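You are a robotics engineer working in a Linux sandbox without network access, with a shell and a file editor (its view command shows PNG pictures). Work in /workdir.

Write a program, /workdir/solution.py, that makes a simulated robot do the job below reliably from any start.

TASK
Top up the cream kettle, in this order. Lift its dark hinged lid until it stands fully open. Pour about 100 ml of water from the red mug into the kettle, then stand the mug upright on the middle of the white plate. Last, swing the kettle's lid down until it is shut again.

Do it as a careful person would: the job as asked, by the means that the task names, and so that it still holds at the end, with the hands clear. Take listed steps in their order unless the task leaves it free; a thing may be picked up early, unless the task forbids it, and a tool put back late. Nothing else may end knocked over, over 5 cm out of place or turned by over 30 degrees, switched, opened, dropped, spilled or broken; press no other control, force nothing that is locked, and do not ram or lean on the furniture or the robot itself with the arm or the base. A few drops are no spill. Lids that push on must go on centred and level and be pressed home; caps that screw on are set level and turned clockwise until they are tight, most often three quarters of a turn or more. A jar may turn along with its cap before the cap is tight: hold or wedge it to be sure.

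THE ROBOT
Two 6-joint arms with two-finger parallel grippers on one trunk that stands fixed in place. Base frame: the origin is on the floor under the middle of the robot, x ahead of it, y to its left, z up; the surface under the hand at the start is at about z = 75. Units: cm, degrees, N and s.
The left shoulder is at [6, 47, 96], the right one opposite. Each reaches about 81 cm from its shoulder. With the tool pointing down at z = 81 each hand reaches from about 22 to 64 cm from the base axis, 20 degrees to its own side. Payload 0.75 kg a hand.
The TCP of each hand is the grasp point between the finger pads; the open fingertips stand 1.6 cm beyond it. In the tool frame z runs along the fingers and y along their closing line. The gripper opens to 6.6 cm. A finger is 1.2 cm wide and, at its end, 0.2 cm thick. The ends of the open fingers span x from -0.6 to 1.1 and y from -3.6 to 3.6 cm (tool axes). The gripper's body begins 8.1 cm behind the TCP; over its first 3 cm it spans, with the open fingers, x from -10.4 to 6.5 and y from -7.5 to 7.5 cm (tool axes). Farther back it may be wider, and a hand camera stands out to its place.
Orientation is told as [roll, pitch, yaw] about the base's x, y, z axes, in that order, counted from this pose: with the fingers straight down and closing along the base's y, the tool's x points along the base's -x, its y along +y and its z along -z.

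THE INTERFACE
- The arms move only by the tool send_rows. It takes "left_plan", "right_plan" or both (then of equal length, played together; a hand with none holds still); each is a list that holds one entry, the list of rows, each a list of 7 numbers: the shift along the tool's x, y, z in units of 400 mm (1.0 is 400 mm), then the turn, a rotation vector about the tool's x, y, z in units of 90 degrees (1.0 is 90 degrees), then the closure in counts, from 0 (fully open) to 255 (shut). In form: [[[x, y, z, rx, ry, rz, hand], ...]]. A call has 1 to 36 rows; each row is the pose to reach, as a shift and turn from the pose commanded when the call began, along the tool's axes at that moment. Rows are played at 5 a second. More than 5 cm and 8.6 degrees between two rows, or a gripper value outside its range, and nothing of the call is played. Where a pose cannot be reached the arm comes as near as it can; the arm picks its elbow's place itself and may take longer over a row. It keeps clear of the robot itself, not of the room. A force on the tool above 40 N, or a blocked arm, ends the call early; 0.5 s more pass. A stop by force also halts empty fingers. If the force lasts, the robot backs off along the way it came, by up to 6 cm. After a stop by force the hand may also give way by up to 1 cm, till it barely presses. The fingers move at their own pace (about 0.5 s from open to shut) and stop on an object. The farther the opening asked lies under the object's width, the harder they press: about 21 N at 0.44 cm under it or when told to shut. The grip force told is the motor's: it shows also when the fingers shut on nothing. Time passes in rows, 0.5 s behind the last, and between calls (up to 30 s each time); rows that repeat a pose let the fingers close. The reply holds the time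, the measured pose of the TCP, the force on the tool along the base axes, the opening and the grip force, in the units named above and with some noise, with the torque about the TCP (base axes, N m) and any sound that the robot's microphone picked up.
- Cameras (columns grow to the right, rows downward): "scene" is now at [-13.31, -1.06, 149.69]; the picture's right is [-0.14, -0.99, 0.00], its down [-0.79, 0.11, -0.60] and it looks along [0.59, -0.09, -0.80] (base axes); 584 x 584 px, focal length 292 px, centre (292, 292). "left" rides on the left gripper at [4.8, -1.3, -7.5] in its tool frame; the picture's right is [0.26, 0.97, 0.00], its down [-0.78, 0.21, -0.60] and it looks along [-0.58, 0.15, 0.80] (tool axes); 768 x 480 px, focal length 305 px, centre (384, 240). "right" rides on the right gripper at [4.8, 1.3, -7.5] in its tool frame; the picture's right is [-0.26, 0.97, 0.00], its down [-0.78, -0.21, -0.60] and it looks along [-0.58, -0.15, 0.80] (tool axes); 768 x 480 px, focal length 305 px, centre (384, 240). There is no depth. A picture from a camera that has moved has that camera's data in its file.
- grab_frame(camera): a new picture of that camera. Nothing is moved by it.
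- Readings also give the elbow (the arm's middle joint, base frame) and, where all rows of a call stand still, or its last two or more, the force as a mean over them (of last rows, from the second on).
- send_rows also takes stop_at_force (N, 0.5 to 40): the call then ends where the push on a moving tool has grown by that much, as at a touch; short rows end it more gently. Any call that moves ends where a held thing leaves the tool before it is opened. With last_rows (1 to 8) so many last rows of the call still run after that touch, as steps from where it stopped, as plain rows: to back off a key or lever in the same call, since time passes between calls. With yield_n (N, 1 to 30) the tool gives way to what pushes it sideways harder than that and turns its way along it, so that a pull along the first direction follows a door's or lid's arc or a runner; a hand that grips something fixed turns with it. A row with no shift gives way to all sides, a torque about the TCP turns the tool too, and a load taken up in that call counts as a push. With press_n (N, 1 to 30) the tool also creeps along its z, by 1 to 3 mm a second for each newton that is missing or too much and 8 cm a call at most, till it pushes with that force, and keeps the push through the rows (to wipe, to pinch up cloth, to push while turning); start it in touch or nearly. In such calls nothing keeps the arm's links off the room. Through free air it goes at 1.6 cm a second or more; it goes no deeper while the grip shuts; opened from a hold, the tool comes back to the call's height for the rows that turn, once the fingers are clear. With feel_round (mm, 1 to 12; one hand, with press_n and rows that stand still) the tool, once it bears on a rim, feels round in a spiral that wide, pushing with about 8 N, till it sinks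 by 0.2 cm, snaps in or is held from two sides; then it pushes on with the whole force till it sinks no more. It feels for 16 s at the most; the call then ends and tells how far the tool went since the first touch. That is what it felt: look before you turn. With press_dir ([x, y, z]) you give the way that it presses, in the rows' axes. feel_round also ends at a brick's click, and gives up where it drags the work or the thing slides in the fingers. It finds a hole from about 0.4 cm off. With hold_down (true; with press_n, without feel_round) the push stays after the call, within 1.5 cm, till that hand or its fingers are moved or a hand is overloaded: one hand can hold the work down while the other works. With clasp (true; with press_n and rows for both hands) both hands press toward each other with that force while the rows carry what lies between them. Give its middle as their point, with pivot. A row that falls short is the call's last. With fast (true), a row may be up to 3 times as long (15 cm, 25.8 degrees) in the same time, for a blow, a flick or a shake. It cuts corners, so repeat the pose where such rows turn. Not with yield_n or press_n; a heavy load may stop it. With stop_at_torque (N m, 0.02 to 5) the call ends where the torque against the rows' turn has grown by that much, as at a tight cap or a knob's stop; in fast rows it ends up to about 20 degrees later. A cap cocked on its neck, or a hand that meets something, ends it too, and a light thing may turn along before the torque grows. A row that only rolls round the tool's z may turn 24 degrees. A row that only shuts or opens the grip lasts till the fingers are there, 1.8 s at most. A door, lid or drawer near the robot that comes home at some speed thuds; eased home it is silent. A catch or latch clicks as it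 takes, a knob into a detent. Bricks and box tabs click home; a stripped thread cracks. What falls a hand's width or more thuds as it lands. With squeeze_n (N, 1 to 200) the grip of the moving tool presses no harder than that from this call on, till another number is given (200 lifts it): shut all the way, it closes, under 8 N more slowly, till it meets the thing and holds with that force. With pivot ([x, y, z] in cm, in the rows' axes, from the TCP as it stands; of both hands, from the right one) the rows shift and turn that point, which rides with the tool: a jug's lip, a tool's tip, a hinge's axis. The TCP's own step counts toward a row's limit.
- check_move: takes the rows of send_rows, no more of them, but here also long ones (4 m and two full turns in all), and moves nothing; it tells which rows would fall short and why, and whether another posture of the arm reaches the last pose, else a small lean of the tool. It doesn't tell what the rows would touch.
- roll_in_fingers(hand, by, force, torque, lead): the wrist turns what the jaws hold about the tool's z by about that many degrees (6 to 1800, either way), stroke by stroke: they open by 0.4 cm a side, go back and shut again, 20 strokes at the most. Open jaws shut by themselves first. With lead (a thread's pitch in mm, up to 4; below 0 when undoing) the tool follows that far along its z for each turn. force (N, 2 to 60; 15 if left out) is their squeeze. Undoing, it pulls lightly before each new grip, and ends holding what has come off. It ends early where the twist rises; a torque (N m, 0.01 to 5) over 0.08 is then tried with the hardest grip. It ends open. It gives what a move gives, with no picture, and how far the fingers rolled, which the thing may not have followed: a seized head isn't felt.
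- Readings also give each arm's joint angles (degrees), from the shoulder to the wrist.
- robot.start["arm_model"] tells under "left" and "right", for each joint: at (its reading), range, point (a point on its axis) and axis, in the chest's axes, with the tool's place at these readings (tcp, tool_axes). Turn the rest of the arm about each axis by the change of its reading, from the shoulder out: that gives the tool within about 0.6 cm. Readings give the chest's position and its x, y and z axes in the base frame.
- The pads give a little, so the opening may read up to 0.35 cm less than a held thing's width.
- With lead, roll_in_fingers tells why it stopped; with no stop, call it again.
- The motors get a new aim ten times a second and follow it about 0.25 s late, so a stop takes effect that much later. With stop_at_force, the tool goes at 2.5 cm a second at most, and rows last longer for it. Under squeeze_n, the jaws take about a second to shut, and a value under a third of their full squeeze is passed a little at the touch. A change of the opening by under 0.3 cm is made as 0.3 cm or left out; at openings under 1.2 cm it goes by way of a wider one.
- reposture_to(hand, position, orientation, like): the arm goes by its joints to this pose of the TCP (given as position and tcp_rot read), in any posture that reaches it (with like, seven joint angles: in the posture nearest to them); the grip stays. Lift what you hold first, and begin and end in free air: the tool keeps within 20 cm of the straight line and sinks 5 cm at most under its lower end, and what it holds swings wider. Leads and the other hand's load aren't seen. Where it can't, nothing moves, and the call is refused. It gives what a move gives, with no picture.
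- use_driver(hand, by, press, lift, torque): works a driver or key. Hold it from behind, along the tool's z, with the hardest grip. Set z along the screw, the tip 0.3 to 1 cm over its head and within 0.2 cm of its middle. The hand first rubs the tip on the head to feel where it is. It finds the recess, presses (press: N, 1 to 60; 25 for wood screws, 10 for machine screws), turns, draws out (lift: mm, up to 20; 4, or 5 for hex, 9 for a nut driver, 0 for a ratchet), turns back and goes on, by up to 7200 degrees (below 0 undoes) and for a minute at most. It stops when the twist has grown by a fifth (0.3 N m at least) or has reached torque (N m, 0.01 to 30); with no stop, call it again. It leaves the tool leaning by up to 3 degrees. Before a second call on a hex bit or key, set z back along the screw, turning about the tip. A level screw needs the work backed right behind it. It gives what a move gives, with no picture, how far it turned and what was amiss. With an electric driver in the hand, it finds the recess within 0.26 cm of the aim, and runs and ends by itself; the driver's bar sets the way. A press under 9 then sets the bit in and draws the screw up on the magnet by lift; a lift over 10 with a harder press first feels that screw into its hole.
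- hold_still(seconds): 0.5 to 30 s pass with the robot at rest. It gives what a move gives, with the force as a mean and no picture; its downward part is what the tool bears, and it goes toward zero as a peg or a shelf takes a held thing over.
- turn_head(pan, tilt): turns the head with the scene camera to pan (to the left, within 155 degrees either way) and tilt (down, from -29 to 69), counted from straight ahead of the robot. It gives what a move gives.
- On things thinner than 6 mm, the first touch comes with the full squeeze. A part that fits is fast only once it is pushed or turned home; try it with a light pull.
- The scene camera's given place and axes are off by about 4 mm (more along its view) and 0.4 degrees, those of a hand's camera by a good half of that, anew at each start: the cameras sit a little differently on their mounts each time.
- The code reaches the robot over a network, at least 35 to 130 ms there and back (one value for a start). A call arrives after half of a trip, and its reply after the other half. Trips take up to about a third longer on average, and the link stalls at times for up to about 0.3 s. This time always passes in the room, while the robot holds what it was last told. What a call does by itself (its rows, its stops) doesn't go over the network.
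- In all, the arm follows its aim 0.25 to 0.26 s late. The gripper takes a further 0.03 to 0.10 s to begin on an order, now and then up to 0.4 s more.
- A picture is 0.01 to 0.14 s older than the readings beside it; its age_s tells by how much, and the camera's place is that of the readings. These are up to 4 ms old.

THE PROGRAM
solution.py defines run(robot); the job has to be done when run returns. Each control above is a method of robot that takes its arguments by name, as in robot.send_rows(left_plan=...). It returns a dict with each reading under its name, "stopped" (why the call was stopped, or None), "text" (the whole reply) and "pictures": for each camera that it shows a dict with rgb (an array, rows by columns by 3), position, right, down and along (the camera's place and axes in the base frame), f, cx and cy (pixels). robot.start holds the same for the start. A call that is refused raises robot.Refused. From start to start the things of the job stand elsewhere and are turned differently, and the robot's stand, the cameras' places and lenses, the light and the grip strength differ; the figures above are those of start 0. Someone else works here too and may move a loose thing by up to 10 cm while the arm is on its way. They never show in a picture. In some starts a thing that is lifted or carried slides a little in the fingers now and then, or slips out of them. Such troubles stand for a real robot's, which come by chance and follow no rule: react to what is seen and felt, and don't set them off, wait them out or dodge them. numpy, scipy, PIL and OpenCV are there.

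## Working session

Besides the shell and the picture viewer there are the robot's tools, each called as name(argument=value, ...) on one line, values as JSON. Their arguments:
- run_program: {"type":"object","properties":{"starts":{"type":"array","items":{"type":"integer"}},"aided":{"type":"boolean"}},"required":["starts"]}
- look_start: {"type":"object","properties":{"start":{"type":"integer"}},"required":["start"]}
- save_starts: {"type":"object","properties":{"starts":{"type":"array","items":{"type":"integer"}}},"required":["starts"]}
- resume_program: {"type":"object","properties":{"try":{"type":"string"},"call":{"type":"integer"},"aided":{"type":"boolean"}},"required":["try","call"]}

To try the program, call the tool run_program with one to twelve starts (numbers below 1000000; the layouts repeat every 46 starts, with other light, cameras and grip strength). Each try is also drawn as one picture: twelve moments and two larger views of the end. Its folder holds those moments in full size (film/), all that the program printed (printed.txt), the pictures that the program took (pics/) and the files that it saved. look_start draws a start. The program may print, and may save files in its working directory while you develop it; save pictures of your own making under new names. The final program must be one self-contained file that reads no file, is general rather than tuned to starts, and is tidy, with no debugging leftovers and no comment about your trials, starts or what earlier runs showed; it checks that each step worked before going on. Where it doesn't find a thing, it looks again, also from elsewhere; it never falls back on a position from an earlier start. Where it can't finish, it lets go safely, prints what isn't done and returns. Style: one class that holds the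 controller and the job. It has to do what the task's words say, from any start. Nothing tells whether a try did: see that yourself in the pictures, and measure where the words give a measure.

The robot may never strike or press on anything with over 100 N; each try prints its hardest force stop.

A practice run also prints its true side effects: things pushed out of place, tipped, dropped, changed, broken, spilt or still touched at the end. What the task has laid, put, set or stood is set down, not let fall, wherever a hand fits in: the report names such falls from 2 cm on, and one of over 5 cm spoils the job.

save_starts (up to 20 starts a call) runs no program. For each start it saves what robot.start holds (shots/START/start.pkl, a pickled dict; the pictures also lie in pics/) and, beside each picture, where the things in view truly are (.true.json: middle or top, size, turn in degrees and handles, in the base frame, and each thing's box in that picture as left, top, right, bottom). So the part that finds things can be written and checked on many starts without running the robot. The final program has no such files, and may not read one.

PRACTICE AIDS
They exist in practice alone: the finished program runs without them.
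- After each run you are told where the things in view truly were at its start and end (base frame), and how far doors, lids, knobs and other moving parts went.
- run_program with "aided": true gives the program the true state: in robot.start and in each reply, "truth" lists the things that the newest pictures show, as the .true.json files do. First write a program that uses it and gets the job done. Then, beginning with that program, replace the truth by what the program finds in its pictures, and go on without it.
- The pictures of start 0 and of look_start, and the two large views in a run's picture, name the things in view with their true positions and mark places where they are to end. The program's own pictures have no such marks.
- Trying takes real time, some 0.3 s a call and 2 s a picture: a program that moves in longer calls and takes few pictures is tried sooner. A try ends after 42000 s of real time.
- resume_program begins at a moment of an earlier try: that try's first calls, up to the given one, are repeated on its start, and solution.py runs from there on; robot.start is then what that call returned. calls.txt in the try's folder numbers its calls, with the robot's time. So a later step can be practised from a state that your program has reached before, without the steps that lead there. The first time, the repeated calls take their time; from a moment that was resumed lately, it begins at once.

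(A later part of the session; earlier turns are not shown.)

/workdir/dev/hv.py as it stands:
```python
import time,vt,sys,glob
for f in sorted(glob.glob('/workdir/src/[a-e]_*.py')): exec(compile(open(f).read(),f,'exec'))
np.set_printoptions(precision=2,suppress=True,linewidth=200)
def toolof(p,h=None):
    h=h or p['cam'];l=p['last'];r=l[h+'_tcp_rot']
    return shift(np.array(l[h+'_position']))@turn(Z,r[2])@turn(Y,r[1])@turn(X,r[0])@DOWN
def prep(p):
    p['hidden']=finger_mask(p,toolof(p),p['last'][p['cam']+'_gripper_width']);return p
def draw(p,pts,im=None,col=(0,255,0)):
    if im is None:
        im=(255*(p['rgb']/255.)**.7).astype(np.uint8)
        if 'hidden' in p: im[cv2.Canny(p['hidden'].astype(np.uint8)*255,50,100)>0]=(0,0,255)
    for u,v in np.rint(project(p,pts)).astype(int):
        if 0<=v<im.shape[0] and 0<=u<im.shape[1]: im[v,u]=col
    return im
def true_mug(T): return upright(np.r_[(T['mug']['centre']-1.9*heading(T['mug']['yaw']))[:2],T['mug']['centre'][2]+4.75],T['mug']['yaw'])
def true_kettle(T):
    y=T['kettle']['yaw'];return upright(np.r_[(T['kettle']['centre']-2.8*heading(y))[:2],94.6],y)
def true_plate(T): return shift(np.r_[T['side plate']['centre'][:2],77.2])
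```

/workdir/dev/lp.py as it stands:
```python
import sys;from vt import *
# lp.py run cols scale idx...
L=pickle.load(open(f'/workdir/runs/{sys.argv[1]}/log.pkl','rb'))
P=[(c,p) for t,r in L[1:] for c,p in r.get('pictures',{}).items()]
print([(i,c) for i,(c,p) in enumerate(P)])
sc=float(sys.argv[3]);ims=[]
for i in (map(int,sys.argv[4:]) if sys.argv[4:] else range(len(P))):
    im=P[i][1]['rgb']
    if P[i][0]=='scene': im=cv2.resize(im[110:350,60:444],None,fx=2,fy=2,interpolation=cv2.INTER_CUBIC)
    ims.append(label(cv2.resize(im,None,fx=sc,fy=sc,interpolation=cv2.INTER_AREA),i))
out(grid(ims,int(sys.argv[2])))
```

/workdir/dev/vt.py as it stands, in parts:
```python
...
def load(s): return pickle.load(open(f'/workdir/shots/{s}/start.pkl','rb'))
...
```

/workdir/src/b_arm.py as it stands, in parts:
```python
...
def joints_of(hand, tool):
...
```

```bash
cd /workdir; for r in 009_start10 009_start20; do grep -v -e PIC -e settle runs/$r/dev.txt | sed -e 's/| lid.*M /M /' -e 's/body>//' | cut -c1-150; done; cd dev; python3 lp.py 009_start20 4 .5
```

```text
1 stand_aside>move l t 2.6 [ 31.6  55.2 114.6] e [ 0.1 -0.1  0. ] F [-3  0 -2] w 6.61 M [37.5,-3.7,79.7] -166.0 0 
== lean 60 (6.1, 0, -1.7) 0.0
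3 grip r t 4.1 [ 30.  -47.  115.8] e [0. 0. 0.] F [-1  0 -2] w 4.49 M [37.5,-3.7,79.7] -166.0 0 
4 travel>move r t 7.3 [ 27.  -38.6 113.6] e [-0.1  0.1  0. ] F [9 2 6] w 4.49 M [37.5,-3.7,79.7] -166.0 0 
5 travel>move r t 12.3 [ 29.9 -32.8 103.9] e [  2.2 -22.8   7.9] F [0 0 8] w 4.49 M [37.5,-3.7,79.7] -166.0 0 
6 travel>move r t 17.3 [ 28.  -10.1  95.2] e [ 0.3 -0.1 -0.8] F [ -2 -12   2] w 4.49 M [37.5,-3.7,79.7] -166.0 0 
7 travel>move r t 19.0 [29.5 -6.3 87.6] e [ 0.3 -0.5  0.5] F [ -4 -12   5] w 4.49 M [37.5,-3.7,79.7] -166.0 0 
   fit [ 0.22  0.41 -0.47] [ 1.35 -0.82  0.  ] 1.0
16 grip r t 28.9 [29.5 -6.1 87.5] e [-3.7 -0.9  5.3] F [  0 -10   5] w 0.09 M [37.5,-3.7,79.7] -166.0 0 
17 grip r t 30.1 [29.5 -6.1 87.5] e [-3.7 -0.9  5.3] F [-1 -9  4] w 0.09 M [37.5,-3.7,79.7] -166.0 0 
18 move r t 31.6 [30.3 -4.8 90.7] e [0.7 1.4 1.2] F [  0  -1 -10] w 0.09 M [37.5,-3.7,79.7] -166.0 0 
19 body l t 34.2 [ 31.6  55.2 114.6] e [ 0.1 -0.1  0. ] F [-3  0 -3] w 6.61 M [37.5,-3.7,79.7] -166.0 0 
21 move r t 36.0 [29.3 -4.9 93.2] e [-0.2  1.2  0.7] F [  1   0 -10] w 0.09 M [37.5,-3.7,79.7] -166.0 0 
22 body l t 40.6 [ 31.6  55.2 114.6] e [ 0.1 -0.1  0. ] F [-3  2 -3] w 6.61 M [37.5,-3.7,79.7] -166.0 0 
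24 move r t 43.5 [27.7 -9.1 86.5] e [-1.8 -3.  -1. ] F [-1  3  6] w 0.09 M [37.5,-3.7,79.7] -166.0 0 
25 grip r t 45.4 [27.7 -9.1 86.5] e [-1.9 -3.  -1. ] F [ 0 -1  0] w 4.47 M [37.5,-3.7,79.7] -166.0 0 
26 move r t 47.0 [26.  -3.1 93.6] e [1.5 4.3 3.1] F [ -1 -14   3] w 4.47 M [37.5,-3.7,79.7] -166.0 0 
== lean 45 (6.0, 0, -1.9) 0.0
28 grip r t 48.3 [26.  -3.1 93.7] e [1.5 4.3 3.1] F [  1 -15   3] w 4.47 M [37.5,-3.7,79.7] -166.0 0 
29 move r t 50.3 [ 29.4 -10.2  85.9] e [-0.6 -4.6 -2.1] F [ 2 11 -5] w 4.47 M [37.5,-3.7,79.7] -166.0 0 
   fit [ 0.42  0.31 -0.45] [ 0.95 -0.74 -0.  ] 0.6083333333333333
38 grip r t 62.2 [31.2 -6.1 83.8] e [-1.8 -0.9  1.7] F [1 3 4] w 0.0 M [37.5,-3.7,79.7] -166.0 0 
39 grip r t 63.3 [31.2 -6.1 83.8] e [-1.8 -0.9  1.7] F [1 2 4] w 0.0 M [37.5,-3.7,79.7] -166.0 0 
40 move r t 64.9 [32.7 -5.  87. ] e [1.4 1.  1.3] F [ 0  2 -8] w 0.0 M [37.5,-3.7,79.7] -166.0 0 
41 body l t 67.5 [ 31.6  55.2 114.6] e [ 0.1 -0.1  0. ] F [-3  0 -3] w 6.61 M [37.5,-3.7,79.7] -166.0 0 
43 move r t 69.3 [31.5 -4.2 89.6] e [0.3 1.9 0.8] F [ 1 -1 -9] w 0.0 M [37.5,-3.7,79.7] -166.0 0 
44 body l t 73.9 [ 31.6  55.2 114.6] e [ 0.1 -0.1  0. ] F [-2  0 -3] w 6.61 M [37.5,-3.7,79.7] -166.0 0 
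46 move r t 76.9 [27.1 -8.8 82.2] e [-4.1 -2.7 -1.6] F [1 4 5] w 0.0 M [37.5,-3.7,79.7] -166.0 0 
47 grip r t 78.9 [27.1 -8.8 82.2] e [-4.1 -2.7 -1.6] F [ 1 -1 -1] w 4.49 M [37.5,-3.7,79.7] -166.0 0 
48 move r t 80.5 [30.8 -3.5 90.8] e [3.6 3.6 2.7] F [ 0 -6 -4] w 4.49 M [37.5,-3.7,79.7] -166.0 0 
== lean 45 (5.9, 0, -3.2) 0.0
50 grip r t 81.7 [30.8 -3.5 90.8] e [3.6 3.6 2.7] F [ 0 -6 -5] w 4.49 M [37.5,-3.7,79.7] -166.0 0 
51 move r t 83.1 [27.2 -8.2 83.8] e [-2.9 -2.6 -2.8] F [ 4 13 -7] w 4.49 M [37.5,-3.7,79.7] -166.0 0 
   fit [ 2.88  2.93 -0.81] [0.01 0.02 0.  ] 0.028963261075092082
60 grip r t 93.5 [30.2 -6.8 83.7] e [-3.3 -2.1  2.6] F [ -2 -12   4] w 0.0 M [37.5,-3.7,79.7] -166.0 0 
61 grip r t 94.7 [30.2 -6.8 83.7] e [-3.3 -2.1  2.6] F [ -2 -12   5] w 0.0 M [37.5,-3.7,79.7] -166.0 0 
62 move r t 96.3 [33.2 -4.4 87.4] e [3.  2.4 1.7] F [-2 -4 -7] w 0.0 M [37.5,-3.7,79.7] -166.0 0 
63 body l t 98.8 [ 31.6  55.2 114.6] e [ 0.1 -0.1  0. ] F [-3  0 -3] w 6.61 M [37.5,-3.7,79.7] -166.0 0 
65 move r t 101.3 [32.  -2.9 89.6] e [1.8 3.8 0.9] F [ 0 -2 -9] w 0.0 M [37.5,-3.7,79.7] -166.0 0 
66 body l t 105.8 [ 31.6  55.2 114.6] e [ 0.1 -0.1  0. ] F [-2  0 -3] w 6.61 M [37.5,-3.7,79.7] -166.0 0 
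68 move r t 109.3 [23.  -9.2 81.8] e [-7.2 -2.5 -1.8] F [ 3 13 -8] w 0.0 M [37.5,-3.7,79.7] -166.0 0 
69 grip r t 111.1 [23.  -9.2 81.9] e [-7.2 -2.4 -1.8] F [ 1 -2  1] w 4.44 M [37.5,-3.7,79.7] -166.0 0 
70 move r t 112.6 [29.6 -2.1 90.8] e [3.4 5.8 2.8] F [-1 -5 -5] w 4.44 M [37.5,-3.7,79.7] -166.0 0 
== lean 25 (6.3, 0, -3.0) 0.0
72 grip r t 113.9 [29.7 -2.  90.9] e [3.5 5.8 2.9] F [-1 -2 -4] w 4.44 M [37.5,-3.7,79.7] -166.0 0 
73 move r t 116.1 [ 34.4 -12.6  87.9] e [ 3.4 -7.3  0. ] F [ 6 12 -6] w 4.44 M [37.5,-3.7,79.7] -166.0 0 
   fit [ 0.38  0.31 -0.46] [ 0.28 -1.17  0.  ] 0.7416666666666667
82 grip r t 132.8 [30.8 -9.2 80.3] e [-2.  -3.9 -0.8] F [-3 -4  0] w 0.0 M [37.4,-3.9,79.7] -159.0 0 
83 grip r t 134.0 [30.8 -9.2 80.3] e [-2.  -3.9 -0.8] F [-3 -4  0] w 0.0 M [37.4,-3.9,79.7] -159.0 0 
84 move r t 135.6 [33.8 -7.  83.9] e [3.  2.2 1.6] F [-2 -3 -8] w 0.0 M [37.4,-3.9,79.7] -159.0 0 
85 body l t 138.1 [ 31.6  55.2 114.6] e [ 0.1 -0.1  0. ] F [-3  0 -2] w 6.61 M [37.4,-3.9,79.7] -159.0 0 
87 move r t 140.4 [32.8 -5.6 85.6] e [2.  3.6 0.3] F [ 0 -3 -9] w 0.0 M [37.4,-3.9,79.7] -160.0 0 
88 body l t 144.9 [ 31.6  55.2 114.6] e [ 0.1 -0.1  0. ] F [-2  0 -2] w 6.61 M [37.4,-3.9,79.7] -160.0 0 
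90 move r t 148.1 [27.1 -8.8 79.6] e [-3.7  0.4 -0.6] F [ 5 10 -6] w 0.0 M [37.4,-3.9,79.7] -160.0 0 
91 grip r t 149.9 [27.1 -8.8 79.7] e [-3.7  0.4 -0.6] F [-1 -1 -1] w 4.47 M [37.4,-3.9,79.7] -160.0 0 
92 move r t 151.5 [34.3 -6.1 88.6] e [5.8 3.6 2.8] F [ 0 -2 -9] w 4.47 M [37.4,-3.9,79.7] -160.0 0 
== lean 25 (5.8, 0, -5.5) 0.0
94 grip r t 152.8 [34.4 -6.  88.7] e [5.8 3.6 2.9] F [-1 -1 -9] w 4.47 M [37.4,-3.9,79.7] -160.0 0 
95 move r t 154.2 [30.  -4.9 86.2] e [-1.6  1.1  0.8] F [ 8 16 -4] w 4.47 M [37.4,-3.9,79.7] -160.0 0 
   fit [ 0.3   0.07 -0.26] [ 0.66 -0.5  -0.  ] 0.2741073377656214
104 grip r t 168.4 [30.9 -9.2 79.4] e [-2.6 -3.9  0.6] F [-2  0  5] w 0.0 M [37.5,-3.3,79.7] -169.0 0 
105 grip r t 169.5 [30.9 -9.2 79.4] e [-2.6 -3.9  0.6] F [-2 -1  5] w 0.0 M [37.5,-3.3,79.7] -169.0 0 
106 move r t 171.1 [34.1 -7.6 82.3] e [3.2 1.7 0.9] F [-3 -4 -7] w 0.0 M [37.5,-3.3,79.7] -169.0 0 
107 body l t 173.7 [ 31.6  55.2 114.6] e [ 0.1 -0.1  0. ] F [-2  0 -2] w 6.61 M [37.5,-3.3,79.7] -169.0 0 
109 move r t 176.1 [34.  -4.9 85.2] e [3.  4.3 0.7] F [-2 -6 -7] w 0.0 M [37.5,-3.3,79.7] -169.0 0 
110 body l t 180.7 [ 31.6  55.2 114.6] e [ 0.1 -0.1  0. ] F [-2  1 -2] w 6.61 M [37.5,-3.3,79.7] -169.0 0 
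112 move r t 184.3 [26.6 -8.2 79.6] e [-4.4  1.   0.1] F [2 3 6] w 0.0 M [38.0,-0.9,79.8] -152.0 1 
113 grip r t 186.1 [26.6 -8.2 79.5] e [-4.4  1.   0.1] F [0 0 0] w 4.49 M [38.2,-1.2,79.7] -139.0 0 
114 move r t 187.7 [33.2 -7.1 85.8] e [4.8 3.  1. ] F [ -1   0 -10] w 4.49 M [38.2,-1.2,79.7] -139.0 0 
cpu 2.237521889
1 stand_aside>move l t 7.0 [ 46.4  60.5 114.9] e [-0.2  0.3 -0.2] F [-4 -2  1] w 6.6 M [34.1,-10.2,79.7] -78.0 0 
== lean 60 (6.1, 0, -1.7) 0.0
3 grip r t 8.4 [ 30.5 -18.2 115.1] e [0. 0. 0.] F [1 1 1] w 4.48 M [34.1,-10.2,79.7] -78.0 0 
4 travel>move r t 14.0 [ 35.7 -18.7  86.9] e [-0.2 -0.  -0.2] F [-5  0  4] w 4.48 M [34.1,-10.2,79.7] -78.0 0 
   fit [-0.33 -2.65 -1.59] [-0.15 -3.02  0.  ] 0.8102575199396322
11 grip r t 23.8 [ 32.6 -14.6  81.1] e [ 0.3  0.1 -0.2] F [-5 -4  5] w 1.12 M [33.8,-10.3,79.7] -83.0 0 
12 grip r t 24.9 [ 32.6 -14.6  81.1] e [ 0.3  0.1 -0.2] F [-4 -3  4] w 1.04 M [33.8,-10.3,79.8] -83.0 0 
13 move r t 26.5 [ 32.1 -14.8  82.8] e [-0.5 -0.2 -0.3] F [ 10   8 -16] w 1.04 M [33.5,-11.1,80.7] -84.0 12 
14 body l t 29.0 [ 46.4  60.5 114.9] e [-0.2  0.3 -0.2] F [-4 -1  1] w 6.6 M [33.5,-11.2,80.7] -84.0 13 
16 move r t 30.6 [ 33.2 -14.6  81.6] e [ 0.6 -0.   0.5] F [-10  -7   9] w 1.04 M [34.4,-10.6,80.1] -83.0 4 
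17 grip r t 32.0 [ 33.2 -14.6  81.5] e [ 0.6 -0.   0.4] F [-10  -7   7] w 4.56 M [34.4,-10.8,79.7] -82.0 0 
18 move r t 33.3 [ 33.3 -19.4  84.4] e [-0.3  0.   0. ] F [ 11   6 -10] w 4.56 M [34.4,-10.8,79.7] -82.0 0 
== lean 45 (6.0, 0, -1.9) 0.0
20 grip r t 34.6 [ 33.3 -19.5  84.5] e [-0.3  0.   0.1] F [ 12   6 -10] w 4.56 M [34.4,-10.8,79.7] -82.0 0 
21 move r t 36.1 [ 35.7 -18.5  87.9] e [ 0.2 -0.  -0. ] F [-1 -2 -9] w 4.56 M [34.4,-10.8,79.7] -82.0 0 
   fit [ 0.27 -2.02 -1.61] [ 0.38 -4.46 -0.02] 1.0
26 grip r t 44.0 [ 33.2 -15.4  81.3] e [ 0.2  0.2 -0. ] F [-8 -5  5] w 1.12 M [34.2,-10.9,79.7] -86.0 0 
27 grip r t 45.1 [ 33.2 -15.4  81.3] e [ 0.2  0.2 -0. ] F [-8 -5  6] w 1.08 M [34.2,-10.9,79.7] -86.0 0 
28 move r t 46.7 [ 33.  -15.7  83. ] e [-0.2 -0.2 -0.3] F [  3   4 -14] w 1.12 M [34.1,-11.5,80.6] -88.0 11 
29 body l t 49.2 [ 46.4  60.5 114.9] e [-0.2  0.3 -0.2] F [-4 -2  1] w 6.6 M [34.1,-11.5,80.6] -88.0 11 
31 move r t 50.9 [ 33.5 -15.4  81.6] e [0.3 0.1 0.4] F [4 0 6] w 1.08 M [34.7,-10.9,80.0] -87.0 3 
32 grip r t 52.2 [ 33.6 -15.4  81.6] e [0.3 0.1 0.4] F [-1 -2  4] w 4.48 M [34.8,-11.1,79.7] -87.0 0 
33 move r t 53.8 [ 33.5 -19.5  86. ] e [-0.2 -0.2  0.2] F [11  9 -8] w 4.48 M [34.8,-11.1,79.7] -87.0 0 
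== lean 45 (5.9, 0, -3.2) 0.0
35 grip r t 55.0 [ 33.5 -19.5  86. ] e [-0.2 -0.2  0.2] F [12  7 -8] w 4.48 M [34.8,-11.1,79.7] -87.0 0 
36 move r t 56.1 [ 35.2 -18.7  86.5] e [ 0.   0.1 -0.2] F [-13  -4   3] w 4.48 M [34.8,-11.1,79.7] -87.0 0 
   fit [ 0.13 -2.17 -1.48] [ 0.87 -3.6  -0.  ] 0.7256223630047206
41 grip r t 64.3 [ 33.1 -15.5  79.9] e [ 0.1  0.2 -0.1] F [-8 -6  5] w 1.16 M [34.5,-11.1,79.7] -92.0 0 
42 grip r t 65.4 [ 33.1 -15.5  80. ] e [ 0.2  0.2 -0.1] F [-5 -4  6] w 1.12 M [34.6,-11.1,79.8] -91.0 0 
43 move r t 67.0 [ 33.  -15.5  81.9] e [-0.1  0.  -0.1] F [  2   3 -13] w 1.12 M [34.4,-11.2,80.7] -91.0 12 
44 body l t 69.5 [ 46.4  60.5 114.9] e [-0.2  0.3 -0.2] F [-4 -2  2] w 6.6 M [34.4,-11.2,80.7] -91.0 12 
46 move r t 71.3 [ 33.2 -15.8  79.9] e [ 0.1 -0.3 -0. ] F [3 1 6] w 1.08 M [34.5,-11.5,79.7] -90.0 0 
47 grip r t 72.6 [ 33.3 -15.8  79.9] e [ 0.1 -0.3 -0. ] F [5 2 4] w 4.48 M [34.5,-11.5,79.7] -90.0 0 
48 move r t 74.2 [ 33.2 -19.5  84.7] e [-0.1 -0.1  0.2] F [12  8 -8] w 4.48 M [34.5,-11.5,79.7] -90.0 0 
== lean 25 (6.3, 0, -3.0) 0.0
50 grip r t 75.4 [ 33.1 -19.5  84.7] e [-0.1 -0.1  0.2] F [11  9 -9] w 4.48 M [34.5,-11.5,79.7] -90.0 0 
51 move r t 77.2 [ 34.4 -17.9  87.9] e [-0.1  0.3  0. ] F [ -1  -1 -10] w 4.48 M [34.5,-11.5,79.7] -90.0 0 
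   fit [ 0.58 -1.1  -1.21] [ 2.12 -3.44  0.01] 0.5883280589725033
56 grip r t 85.0 [ 33.7 -16.6  80.6] e [0.2 0.3 0.1] F [-2 -3  5] w 1.4 M [34.5,-11.4,79.8] -91.0 0 
57 grip r t 86.2 [ 33.7 -16.6  80.6] e [0.2 0.3 0.1] F [-7 -7  4] w 1.4 M [34.5,-11.5,79.8] -91.0 0 
58 move r t 88.2 [ 33.4 -16.8  82.4] e [-0.3 -0.3 -0.2] F [-1 -1 -8] w 1.36 M [34.3,-12.0,79.8] -93.0 1 
59 body l t 90.8 [ 46.4  60.5 114.9] e [-0.2  0.4 -0.2] F [-4 -2  1] w 6.6 M [34.3,-12.0,79.8] -93.0 1 
61 move r t 93.0 [ 33.6 -16.7  85.3] e [-0.1 -0.1 -0.3] F [ -2   0 -15] w 1.36 M [34.4,-12.9,81.3] -94.0 22 
62 body l t 97.6 [ 46.4  60.5 114.9] e [-0.2  0.4 -0.2] F [-4 -2  1] w 6.6 M [34.4,-12.9,81.3] -94.0 22 
64 move r t 100.2 [ 34.4 -16.4  82.1] e [0.7 0.1 1.5] F [ 0 -5 22] w 1.36 M [35.2,-11.6,79.8] -91.0 1 
65 grip r t 101.5 [ 34.2 -16.7  80.9] e [ 0.4 -0.2  0.3] F [4 2 6] w 4.48 M [35.1,-11.5,79.7] -91.0 0 
66 move r t 102.9 [ 33.4 -18.8  86.3] e [-0.1  0.   0.2] F [10  9 -7] w 4.48 M [35.1,-11.5,79.7] -91.0 0 
== lean 25 (5.8, 0, -5.5) 0.0
68 grip r t 104.1 [ 33.4 -18.8  86.4] e [-0.1  0.   0.2] F [11 10 -6] w 4.48 M [35.1,-11.5,79.7] -91.0 0 
69 move r t 105.3 [ 34.9 -17.7  85.3] e [-0.1 -0.  -0.1] F [-12  -7   1] w 4.48 M [35.1,-11.5,79.7] -91.0 0 
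   fit [ 0.45 -1.24 -1.13] [ 2.21 -2.91  0.01] 0.47250848719567967
74 grip r t 113.0 [ 34.2 -16.   78.1] e [0.2 0.2 0.1] F [-9 -7  4] w 1.48 M [35.1,-11.5,79.8] -92.0 0 
75 grip r t 114.2 [ 34.1 -16.1  78.1] e [0.1 0.2 0.1] F [-6 -6  6] w 1.4 M [35.3,-11.6,79.8] -95.0 0 
76 move r t 115.7 [ 33.9 -16.2  79.8] e [-0.3 -0.2 -0.3] F [  0   0 -13] w 1.4 M [35.0,-11.3,80.7] -95.0 12 
77 body l t 118.3 [ 46.4  60.5 114.8] e [-0.2  0.4 -0.2] F [-3 -1  2] w 6.6 M [35.0,-11.2,80.7] -95.0 13 
79 move r t 119.9 [ 34.2 -16.2  78.3] e [ 0.  -0.1  0.1] F [1 0 6] w 1.4 M [35.3,-11.6,79.8] -96.0 1 
80 grip r t 121.6 [ 34.3 -16.1  78.3] e [ 0.2 -0.   0.1] F [2 0 5] w 4.48 M [35.4,-11.7,79.7] -96.0 0 
81 move r t 123.2 [ 33.9 -18.5  83.9] e [ 0.1 -0.1  0.2] F [10  8 -8] w 4.48 M [35.4,-11.7,79.7] -96.0 0 
cpu 1.22571221
[(0, 'scene'), (1, 'right'), (2, 'right'), (3, 'right'), (4, 'right'), (5, 'right'), (6, 'right'), (7, 'right'), (8, 'right'), (9, 'right'), (10, 'right'), (11, 'right'), (12, 'right'), (13, 'right'), (14, 'right'), (15, 'right'), (16, 'right'), (17, 'right'), (18, 'right'), (19, 'right'), (20, 'right'), (21, 'right')]
```

View /workdir/v/a.png

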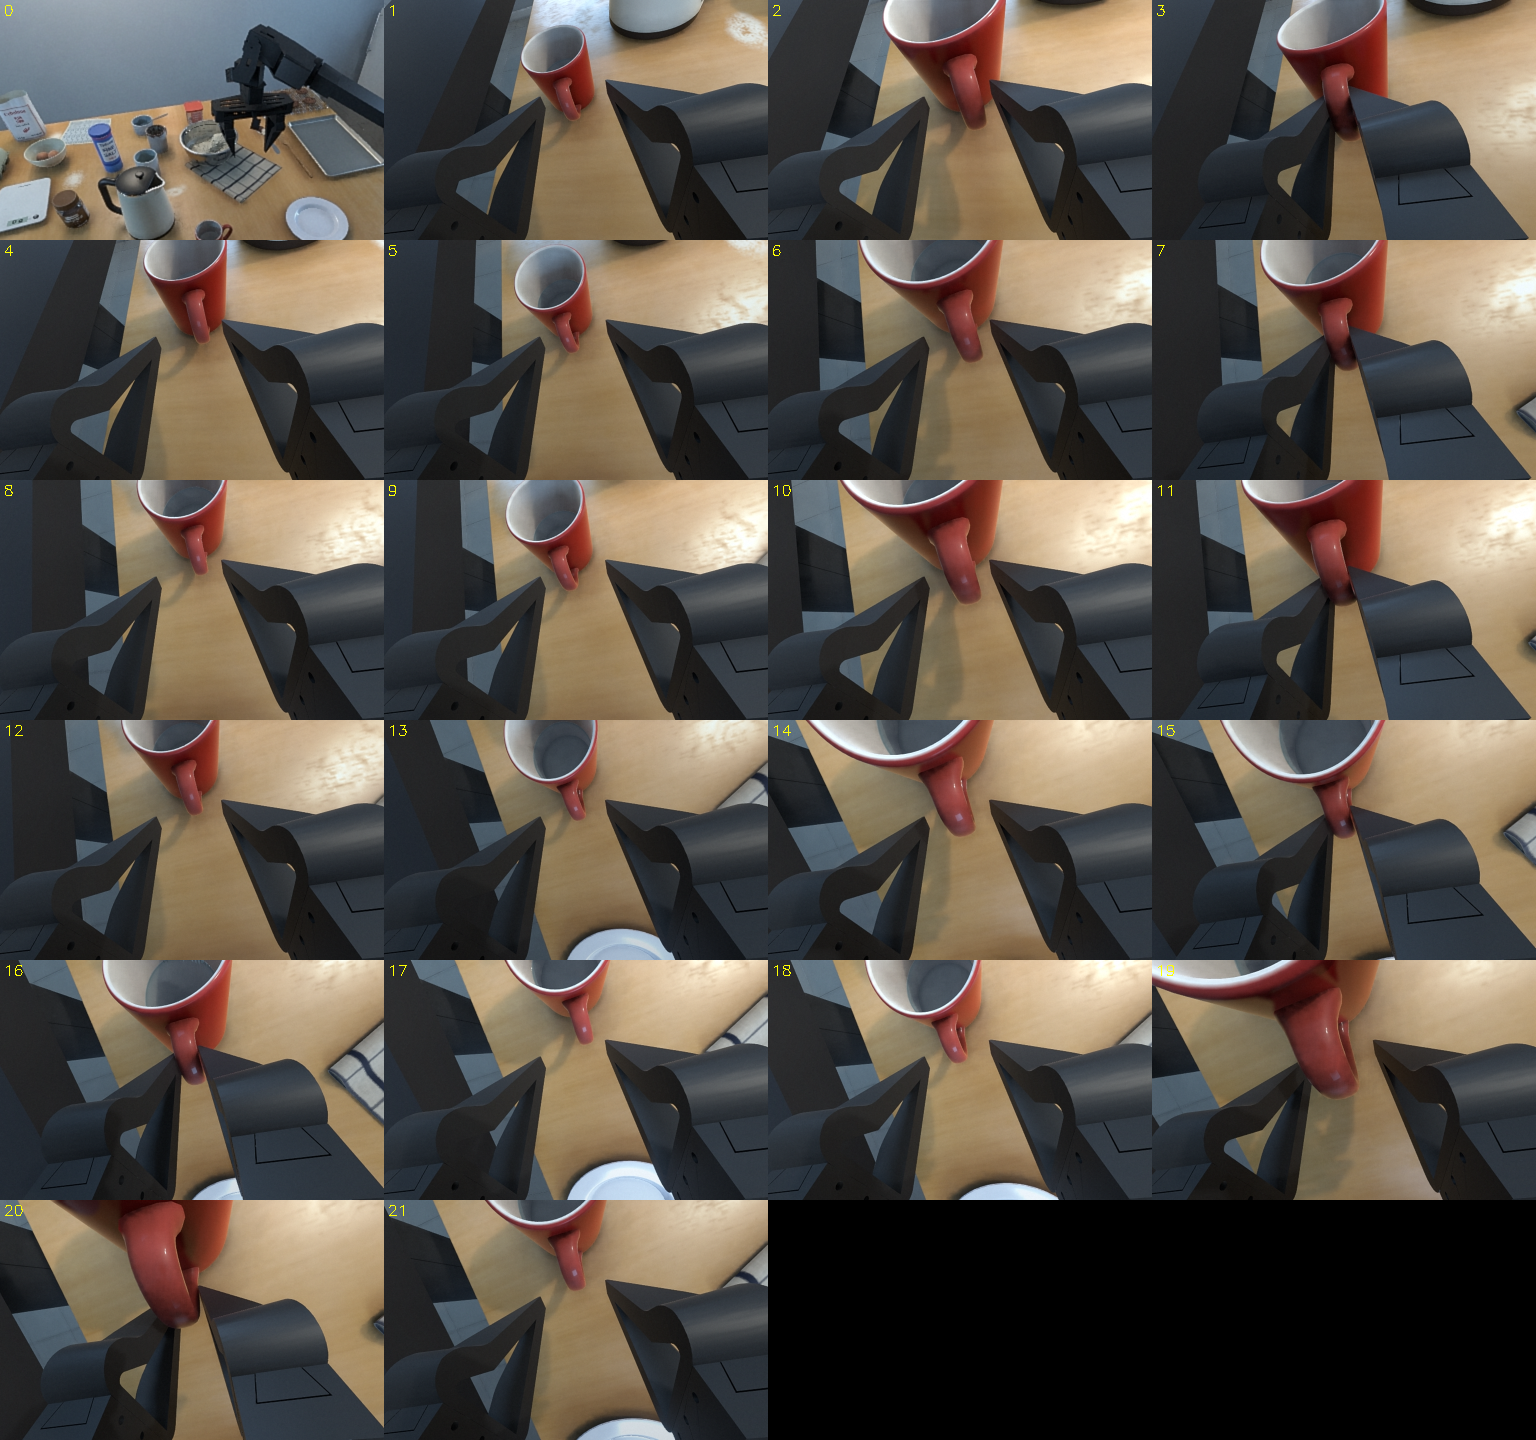

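```bash
cd /workdir/dev; cat > q.py <<'E'
from hv import *
import pickle
L=pickle.load(open(f'/workdir/runs/{sys.argv[1]}/log.pkl','rb'))
for i in range(int(sys.argv[2]),int(sys.argv[3])):
    t,r=L[i]
    if 'left_position' not in r: continue
    h='right' if 'right_plan' in r['args'] else 'left';J=L[i+1][1]['job']
    q=joints_of(h,toolof({'last':r},h))
    print(i,t,h,q,'cmd-meas',joints_of(h,J['commanded'][h])-q,'play',J['play'][h])
    if len(sys.argv)>4: print('    ',[l for l in r['text'].split('\n') if not l.startswith(('left_','right_','chest','head','time'))])
E
python3 q.py 009_start10 3 10 t; python3 q.py 009_start20 3 60; sed -n 1,12p ../runs/009_start10/calls.txt | cut -c1-200
```

```text
3 body>grip right [ -0.05 -19.31  90.96  -0.   108.76  -0.05] cmd-meas [0. 0. 0. 0. 0. 0.] play [ 0.3 -1.1  0.5  0.  -0.3 -0.3]
     ["right joints allow a turn about the tool's z of: [170.0, -170.0]"]
4 body>travel>move right [ 21.92 -23.51  98.59  -0.17 104.69  -8.73] cmd-meas [-0.12 -0.81  0.3   0.18 -0.17 -0.13] play [ 0.3  1.1  0.5 -0.3 -0.3 -0.3]
     ["right joints allow a turn about the tool's z of: [180.0, -160.0]"]
5 body>travel>move right [ 57.94 -19.5  122.92 -40.2   79.81 -38.87] cmd-meas [-0.21  0.37  0.32  0.15 -0.65 -0.24] play [ 0.3  1.1 -0.5 -0.3 -0.3 -0.3]
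     ["right joints allow a turn about the tool's z of: [210.0, -130.0]"]
6 body>travel>move right [ 81.28   9.26 121.12 -77.53  55.71 -60.99] cmd-meas [ 0.12 -0.07 -0.45 -0.01 -0.79 -0.05] play [-0.3  1.1 -0.5 -0.3 -0.3  0.3]
     ["right joints allow a turn about the tool's z of: [230.0, -110.0]"]
7 body>travel>move right [ 79.66  24.89 115.59 -86.8   52.29 -46.9 ] cmd-meas [ 0.15  1.21 -1.47  0.17 -0.49  0.61] play [-0.3  1.1 -0.5 -0.3 -0.3  0.3]
     ["right hand out of reach, approached as far as the arm can: row 6 (row 6: the arm would meet the robot's body; short by 0.7 cm and 0.0 degrees)", "right joints allow a turn about the tool's z of: [220.0, -120.0]"]
9 body>settle>move right [ 79.66  24.89 115.59 -86.8   52.29 -46.9 ] cmd-meas [-0.44  6.64 -2.96 -2.13 -1.15  3.32] play [-0.3  1.1 -0.5 -0.3 -0.3  0.3]
     ["right hand out of reach, approached as far as the arm can: row 2 (row 2: the arm would meet the robot's body; short by 1.1 cm and 1.0 degrees)", "right joints allow a turn about the tool's z of: [0.0, -120.0]"]
3 body>grip right [ 49.69   7.45  62.85  -0.09 110.42  49.66] cmd-meas [0. 0. 0. 0. 0. 0.] play [-0.3   1.1   0.17  0.3   0.3  -0.3 ]
4 body>travel>move right [ 18.73  23.97 119.95  76.18  62.87  42.03] cmd-meas [-0.18  0.69 -0.05  0.01 -0.12 -0.3 ] play [-0.3   1.1   0.17  0.3   0.3  -0.3 ]
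6 body>settle>move right [ 23.03  25.76 124.6   80.8   56.58  35.54] cmd-meas [-0.18  0.46  0.69 -0.23 -0.57 -0.3 ] play [-0.3  -0.29  0.5  -0.3   0.3  -0.25]
7 body>settle>move right [ 22.18  25.72 125.09  80.05  56.64  35.39] cmd-meas [-0.52 -1.12  0.6  -0.3   0.13 -0.09] play [ 0.3  -1.1  -0.01  0.3   0.3   0.3 ]
8 body>settle>move right [ 22.58  25.03 125.17  81.23  56.91  36.  ] cmd-meas [-0.07 -1.43 -0.08 -0.37 -0.05  0.01] play [ 0.3  1.1 -0.5  0.3 -0.3 -0.3]
9 body>settle>move right [ 27.98  30.52 122.34  86.34  53.68  32.65] cmd-meas [-0.01  0.41 -0.02  0.32 -0.5  -0.38] play [ 0.3  1.1 -0.5  0.3 -0.3 -0.3]
11 body>grip right [ 28.18  30.59 122.25  86.89  53.39  32.56] cmd-meas [-0.21  0.34  0.06 -0.23 -0.21 -0.29] play [ 0.3  1.1 -0.5  0.3 -0.3 -0.3]
12 body>grip right [ 28.19  30.58 122.27  86.94  53.37  32.75] cmd-meas [-0.22  0.35  0.04 -0.28 -0.18 -0.47] play [ 0.3 -1.1  0.5 -0.3  0.3  0.3]
13 body>move right [ 28.24  27.11 123.16  83.86  53.5   36.62] cmd-meas [-0.28 -1.91  0.54 -0.11  0.52  0.14] play [ 0.3 -1.1  0.5 -0.3  0.3  0.3]
14 body left [ 19.07  19.41  45.9   -1.42 115.46 -59.63] cmd-meas [-0.77  0.6  -1.65  1.33  0.83 -0.38] play [ 0.3 -0.  -0.3  0.  -0.  -0. ]
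16 body>move right [ 27.68  30.09 122.    87.38  53.61  32.84] cmd-meas [-0.12  0.79 -0.19  0.05 -0.32 -0.55] play [-0.05  1.1  -0.5   0.3  -0.3  -0.3 ]
17 body>grip right [ 27.64  30.34 121.86  87.29  53.69  32.88] cmd-meas [-0.07  0.53 -0.05  0.14 -0.4  -0.59] play [-0.3 -1.1  0.5 -0.3  0.3  0.3]
18 body>move right [ 20.03  23.41 125.81  77.8   57.83  36.31] cmd-meas [-0.54 -1.39  0.31 -0.95  0.32  0.56] play [-0.3 -1.1  0.5 -0.3  0.3  0.3]
20 body>grip right [ 19.99  23.3  125.81  77.62  57.93  36.41] cmd-meas [-0.5  -1.28  0.31 -0.77  0.23  0.46] play [ 0.3 -1.1 -0.5 -0.3 -0.3  0.3]
21 body>move right [ 24.56  15.37 119.95  62.56  49.9   61.46] cmd-meas [ 0.3  -1.59 -0.35 -0.79 -0.55  0.86] play [ 0.3 -1.1 -0.5 -0.3 -0.3  0.3]
23 body>settle>move right [ 28.82  16.86 124.7   64.35  42.31  59.3 ] cmd-meas [ 0.06  0.69  0.44 -0.2  -0.55  0.24] play [ 0.3  1.1 -0.5  0.3 -0.3 -0.3]
24 body>settle>move right [ 32.71  23.12 122.53  71.38  38.35  54.66] cmd-meas [ 0.02  0.68 -0.51 -0.4  -0.45  0.17] play [ 0.3  1.1 -0.5  0.3 -0.3 -0.3]
26 body>grip right [ 32.89  23.37 122.2   71.53  38.17  54.43] cmd-meas [-0.17  0.43 -0.18 -0.55 -0.27  0.4 ] play [ 0.3  1.1 -0.5  0.3 -0.3 -0.3]
27 body>grip right [ 32.89  23.37 122.2   71.53  38.17  54.43] cmd-meas [-0.17  0.43 -0.18 -0.55 -0.27  0.4 ] play [ 0.3 -1.1 -0.5 -0.3  0.3  0.3]
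28 body>move right [ 32.93  20.28 122.11  66.26  39.35  60.8 ] cmd-meas [-0.2  -1.91 -0.28  0.11  0.35 -0.24] play [ 0.3 -1.1 -0.5 -0.3  0.3  0.3]
29 body left [ 19.09  19.41  45.93  -1.43 115.43 -59.72] cmd-meas [-0.79  0.61 -1.68  1.33  0.86 -0.29] play [ 0.3 -0.  -0.3  0.  -0.  -0. ]
31 body>move right [ 32.63  22.99 122.15  72.31  38.23  53.43] cmd-meas [-0.16  0.67  0.32 -0.08 -0.32  0.16] play [ 0.08  1.1   0.05  0.3  -0.3  -0.3 ]
32 body>grip right [ 32.66  23.   122.1   72.18  38.14  53.95] cmd-meas [-0.2   0.66  0.37  0.06 -0.22 -0.36] play [-0.3 -1.1  0.5 -0.3  0.3  0.3]
33 body>move right [ 26.65  13.56 125.43  61.62  44.26  61.35] cmd-meas [-0.49 -0.91  0.17 -0.69  0.37  0.19] play [-0.3 -1.1  0.5 -0.3  0.3  0.3]
35 body>grip right [ 26.55  13.59 125.42  61.59  44.32  61.29] cmd-meas [-0.38 -0.93  0.18 -0.66  0.32  0.25] play [-0.3  1.1 -0.5  0.3  0.3 -0.3]
36 body>move right [ 25.29  15.4  123.85  68.05  44.97  59.37] cmd-meas [-0.41  0.77 -0.44  0.2   0.11 -0.41] play [-0.3  1.1 -0.5  0.3  0.3 -0.3]
38 body>settle>move right [ 29.43  17.36 128.64  74.19  37.75  53.03] cmd-meas [ 0.15  0.88  0.29 -0.1  -0.54 -0.09] play [ 0.3  1.1 -0.5  0.3 -0.3 -0.3]
39 body>settle>move right [ 33.68  24.3  125.18  81.42  34.43  48.29] cmd-meas [-0.04  0.78 -0.33  0.45 -0.24 -0.76] play [ 0.3  1.1 -0.5  0.3 -0.3 -0.3]
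41 body>grip right [ 33.7   24.47 125.05  81.45  34.45  48.11] cmd-meas [-0.06  0.61 -0.2   0.42 -0.25 -0.58] play [ 0.3  1.1 -0.5  0.3 -0.3 -0.3]
42 body>grip right [ 33.64  24.5  125.09  82.02  34.45  47.33] cmd-meas [-0.    0.58 -0.23 -0.15 -0.26  0.19] play [ 0.3  -1.1  -0.46 -0.3   0.3   0.3 ]
43 body>move right [ 33.71  21.17 124.93  76.58  35.31  53.81] cmd-meas [-0.07 -1.76 -0.03 -0.21  0.11  0.3 ] play [ 0.3  -1.1  -0.46 -0.3   0.3   0.3 ]
44 body left [ 19.09  19.41  45.93  -1.43 115.43 -59.72] cmd-meas [-0.79  0.61 -1.68  1.33  0.86 -0.29] play [ 0.3 -0.  -0.3  0.  -0.  -0. ]
46 body>move right [ 33.26  24.29 125.44  82.01  34.26  47.42] cmd-meas [-0.12  0.65  0.54  0.4  -0.3  -0.39] play [-0.13  1.1   0.46  0.3  -0.3  -0.3 ]
47 body>grip right [ 33.25  24.3  125.5   82.33  34.11  47.34] cmd-meas [-0.1   0.64  0.48  0.08 -0.14 -0.31] play [-0.3 -1.1  0.5 -0.3  0.3  0.3]
48 body>move right [ 27.09  14.2  129.1   69.98  40.08  55.58] cmd-meas [ 0.08 -1.29  0.4  -0.51 -0.36  0.59] play [-0.3 -1.1  0.5 -0.3  0.3  0.3]
50 body>grip right [ 27.09  14.17 129.11  69.97  40.08  55.6 ] cmd-meas [ 0.08 -1.26  0.38 -0.5  -0.35  0.58] play [ 0.3  -1.02 -0.5  -0.3   0.3   0.3 ]
51 body>move right [ 36.05  10.5  117.38  31.57  40.73 103.52] cmd-meas [ 0.17 -1.17 -0.67 -0.75  0.33  0.77] play [ 0.3  -1.02 -0.5  -0.3   0.3   0.3 ]
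53 body>settle>move right [ 38.69  13.57 120.94  28.66  33.73 105.88] cmd-meas [ 0.14  0.73  0.39 -0.71 -0.39  0.66] play [ 0.3  1.1 -0.5  0.3 -0.3 -0.3]
54 body>settle>move right [ 40.42  20.18 119.79  33.37  28.02 101.93] cmd-meas [ 0.1   0.72 -0.56 -0.33 -0.24  0.2 ] play [ 0.3  1.1 -0.5  0.3 -0.3 -0.3]
56 body>grip right [ 40.48  20.37 119.39  33.49  27.95 101.67] cmd-meas [ 0.04  0.53 -0.16 -0.46 -0.17  0.47] play [ 0.3  1.1 -0.5  0.3 -0.3 -0.3]
57 body>grip right [ 40.53  20.37 119.37  33.22  27.95 102.22] cmd-meas [-0.01  0.53 -0.14 -0.19 -0.18 -0.09] play [ 0.3 -1.1 -0.5 -0.3  0.3  0.3]
58 body>move right [ 40.49  17.44 119.17  29.67  31.32 105.88] cmd-meas [ 0.03 -1.67 -0.48 -0.46  0.01  0.55] play [ 0.3 -1.1 -0.5 -0.3  0.3  0.3]
59 body left [ 19.1   19.41  45.91  -1.43 115.43 -59.71] cmd-meas [-0.8   0.6  -1.66  1.33  0.85 -0.31] play [ 0.3 -0.  -0.3  0.  -0.  -0. ]
1 2.6 s send_rows
2 2.7 s grab_frame
3 4.1 s send_rows
4 7.3 s send_rows
5 12.3 s send_rows
6 17.3 s send_rows
7 19.0 s send_rows
8 19.1 s grab_frame
9 20.2 s send_rows
10 21.0 s send_rows
11 21.8 s send_rows
12 22.7 s send_rows
```

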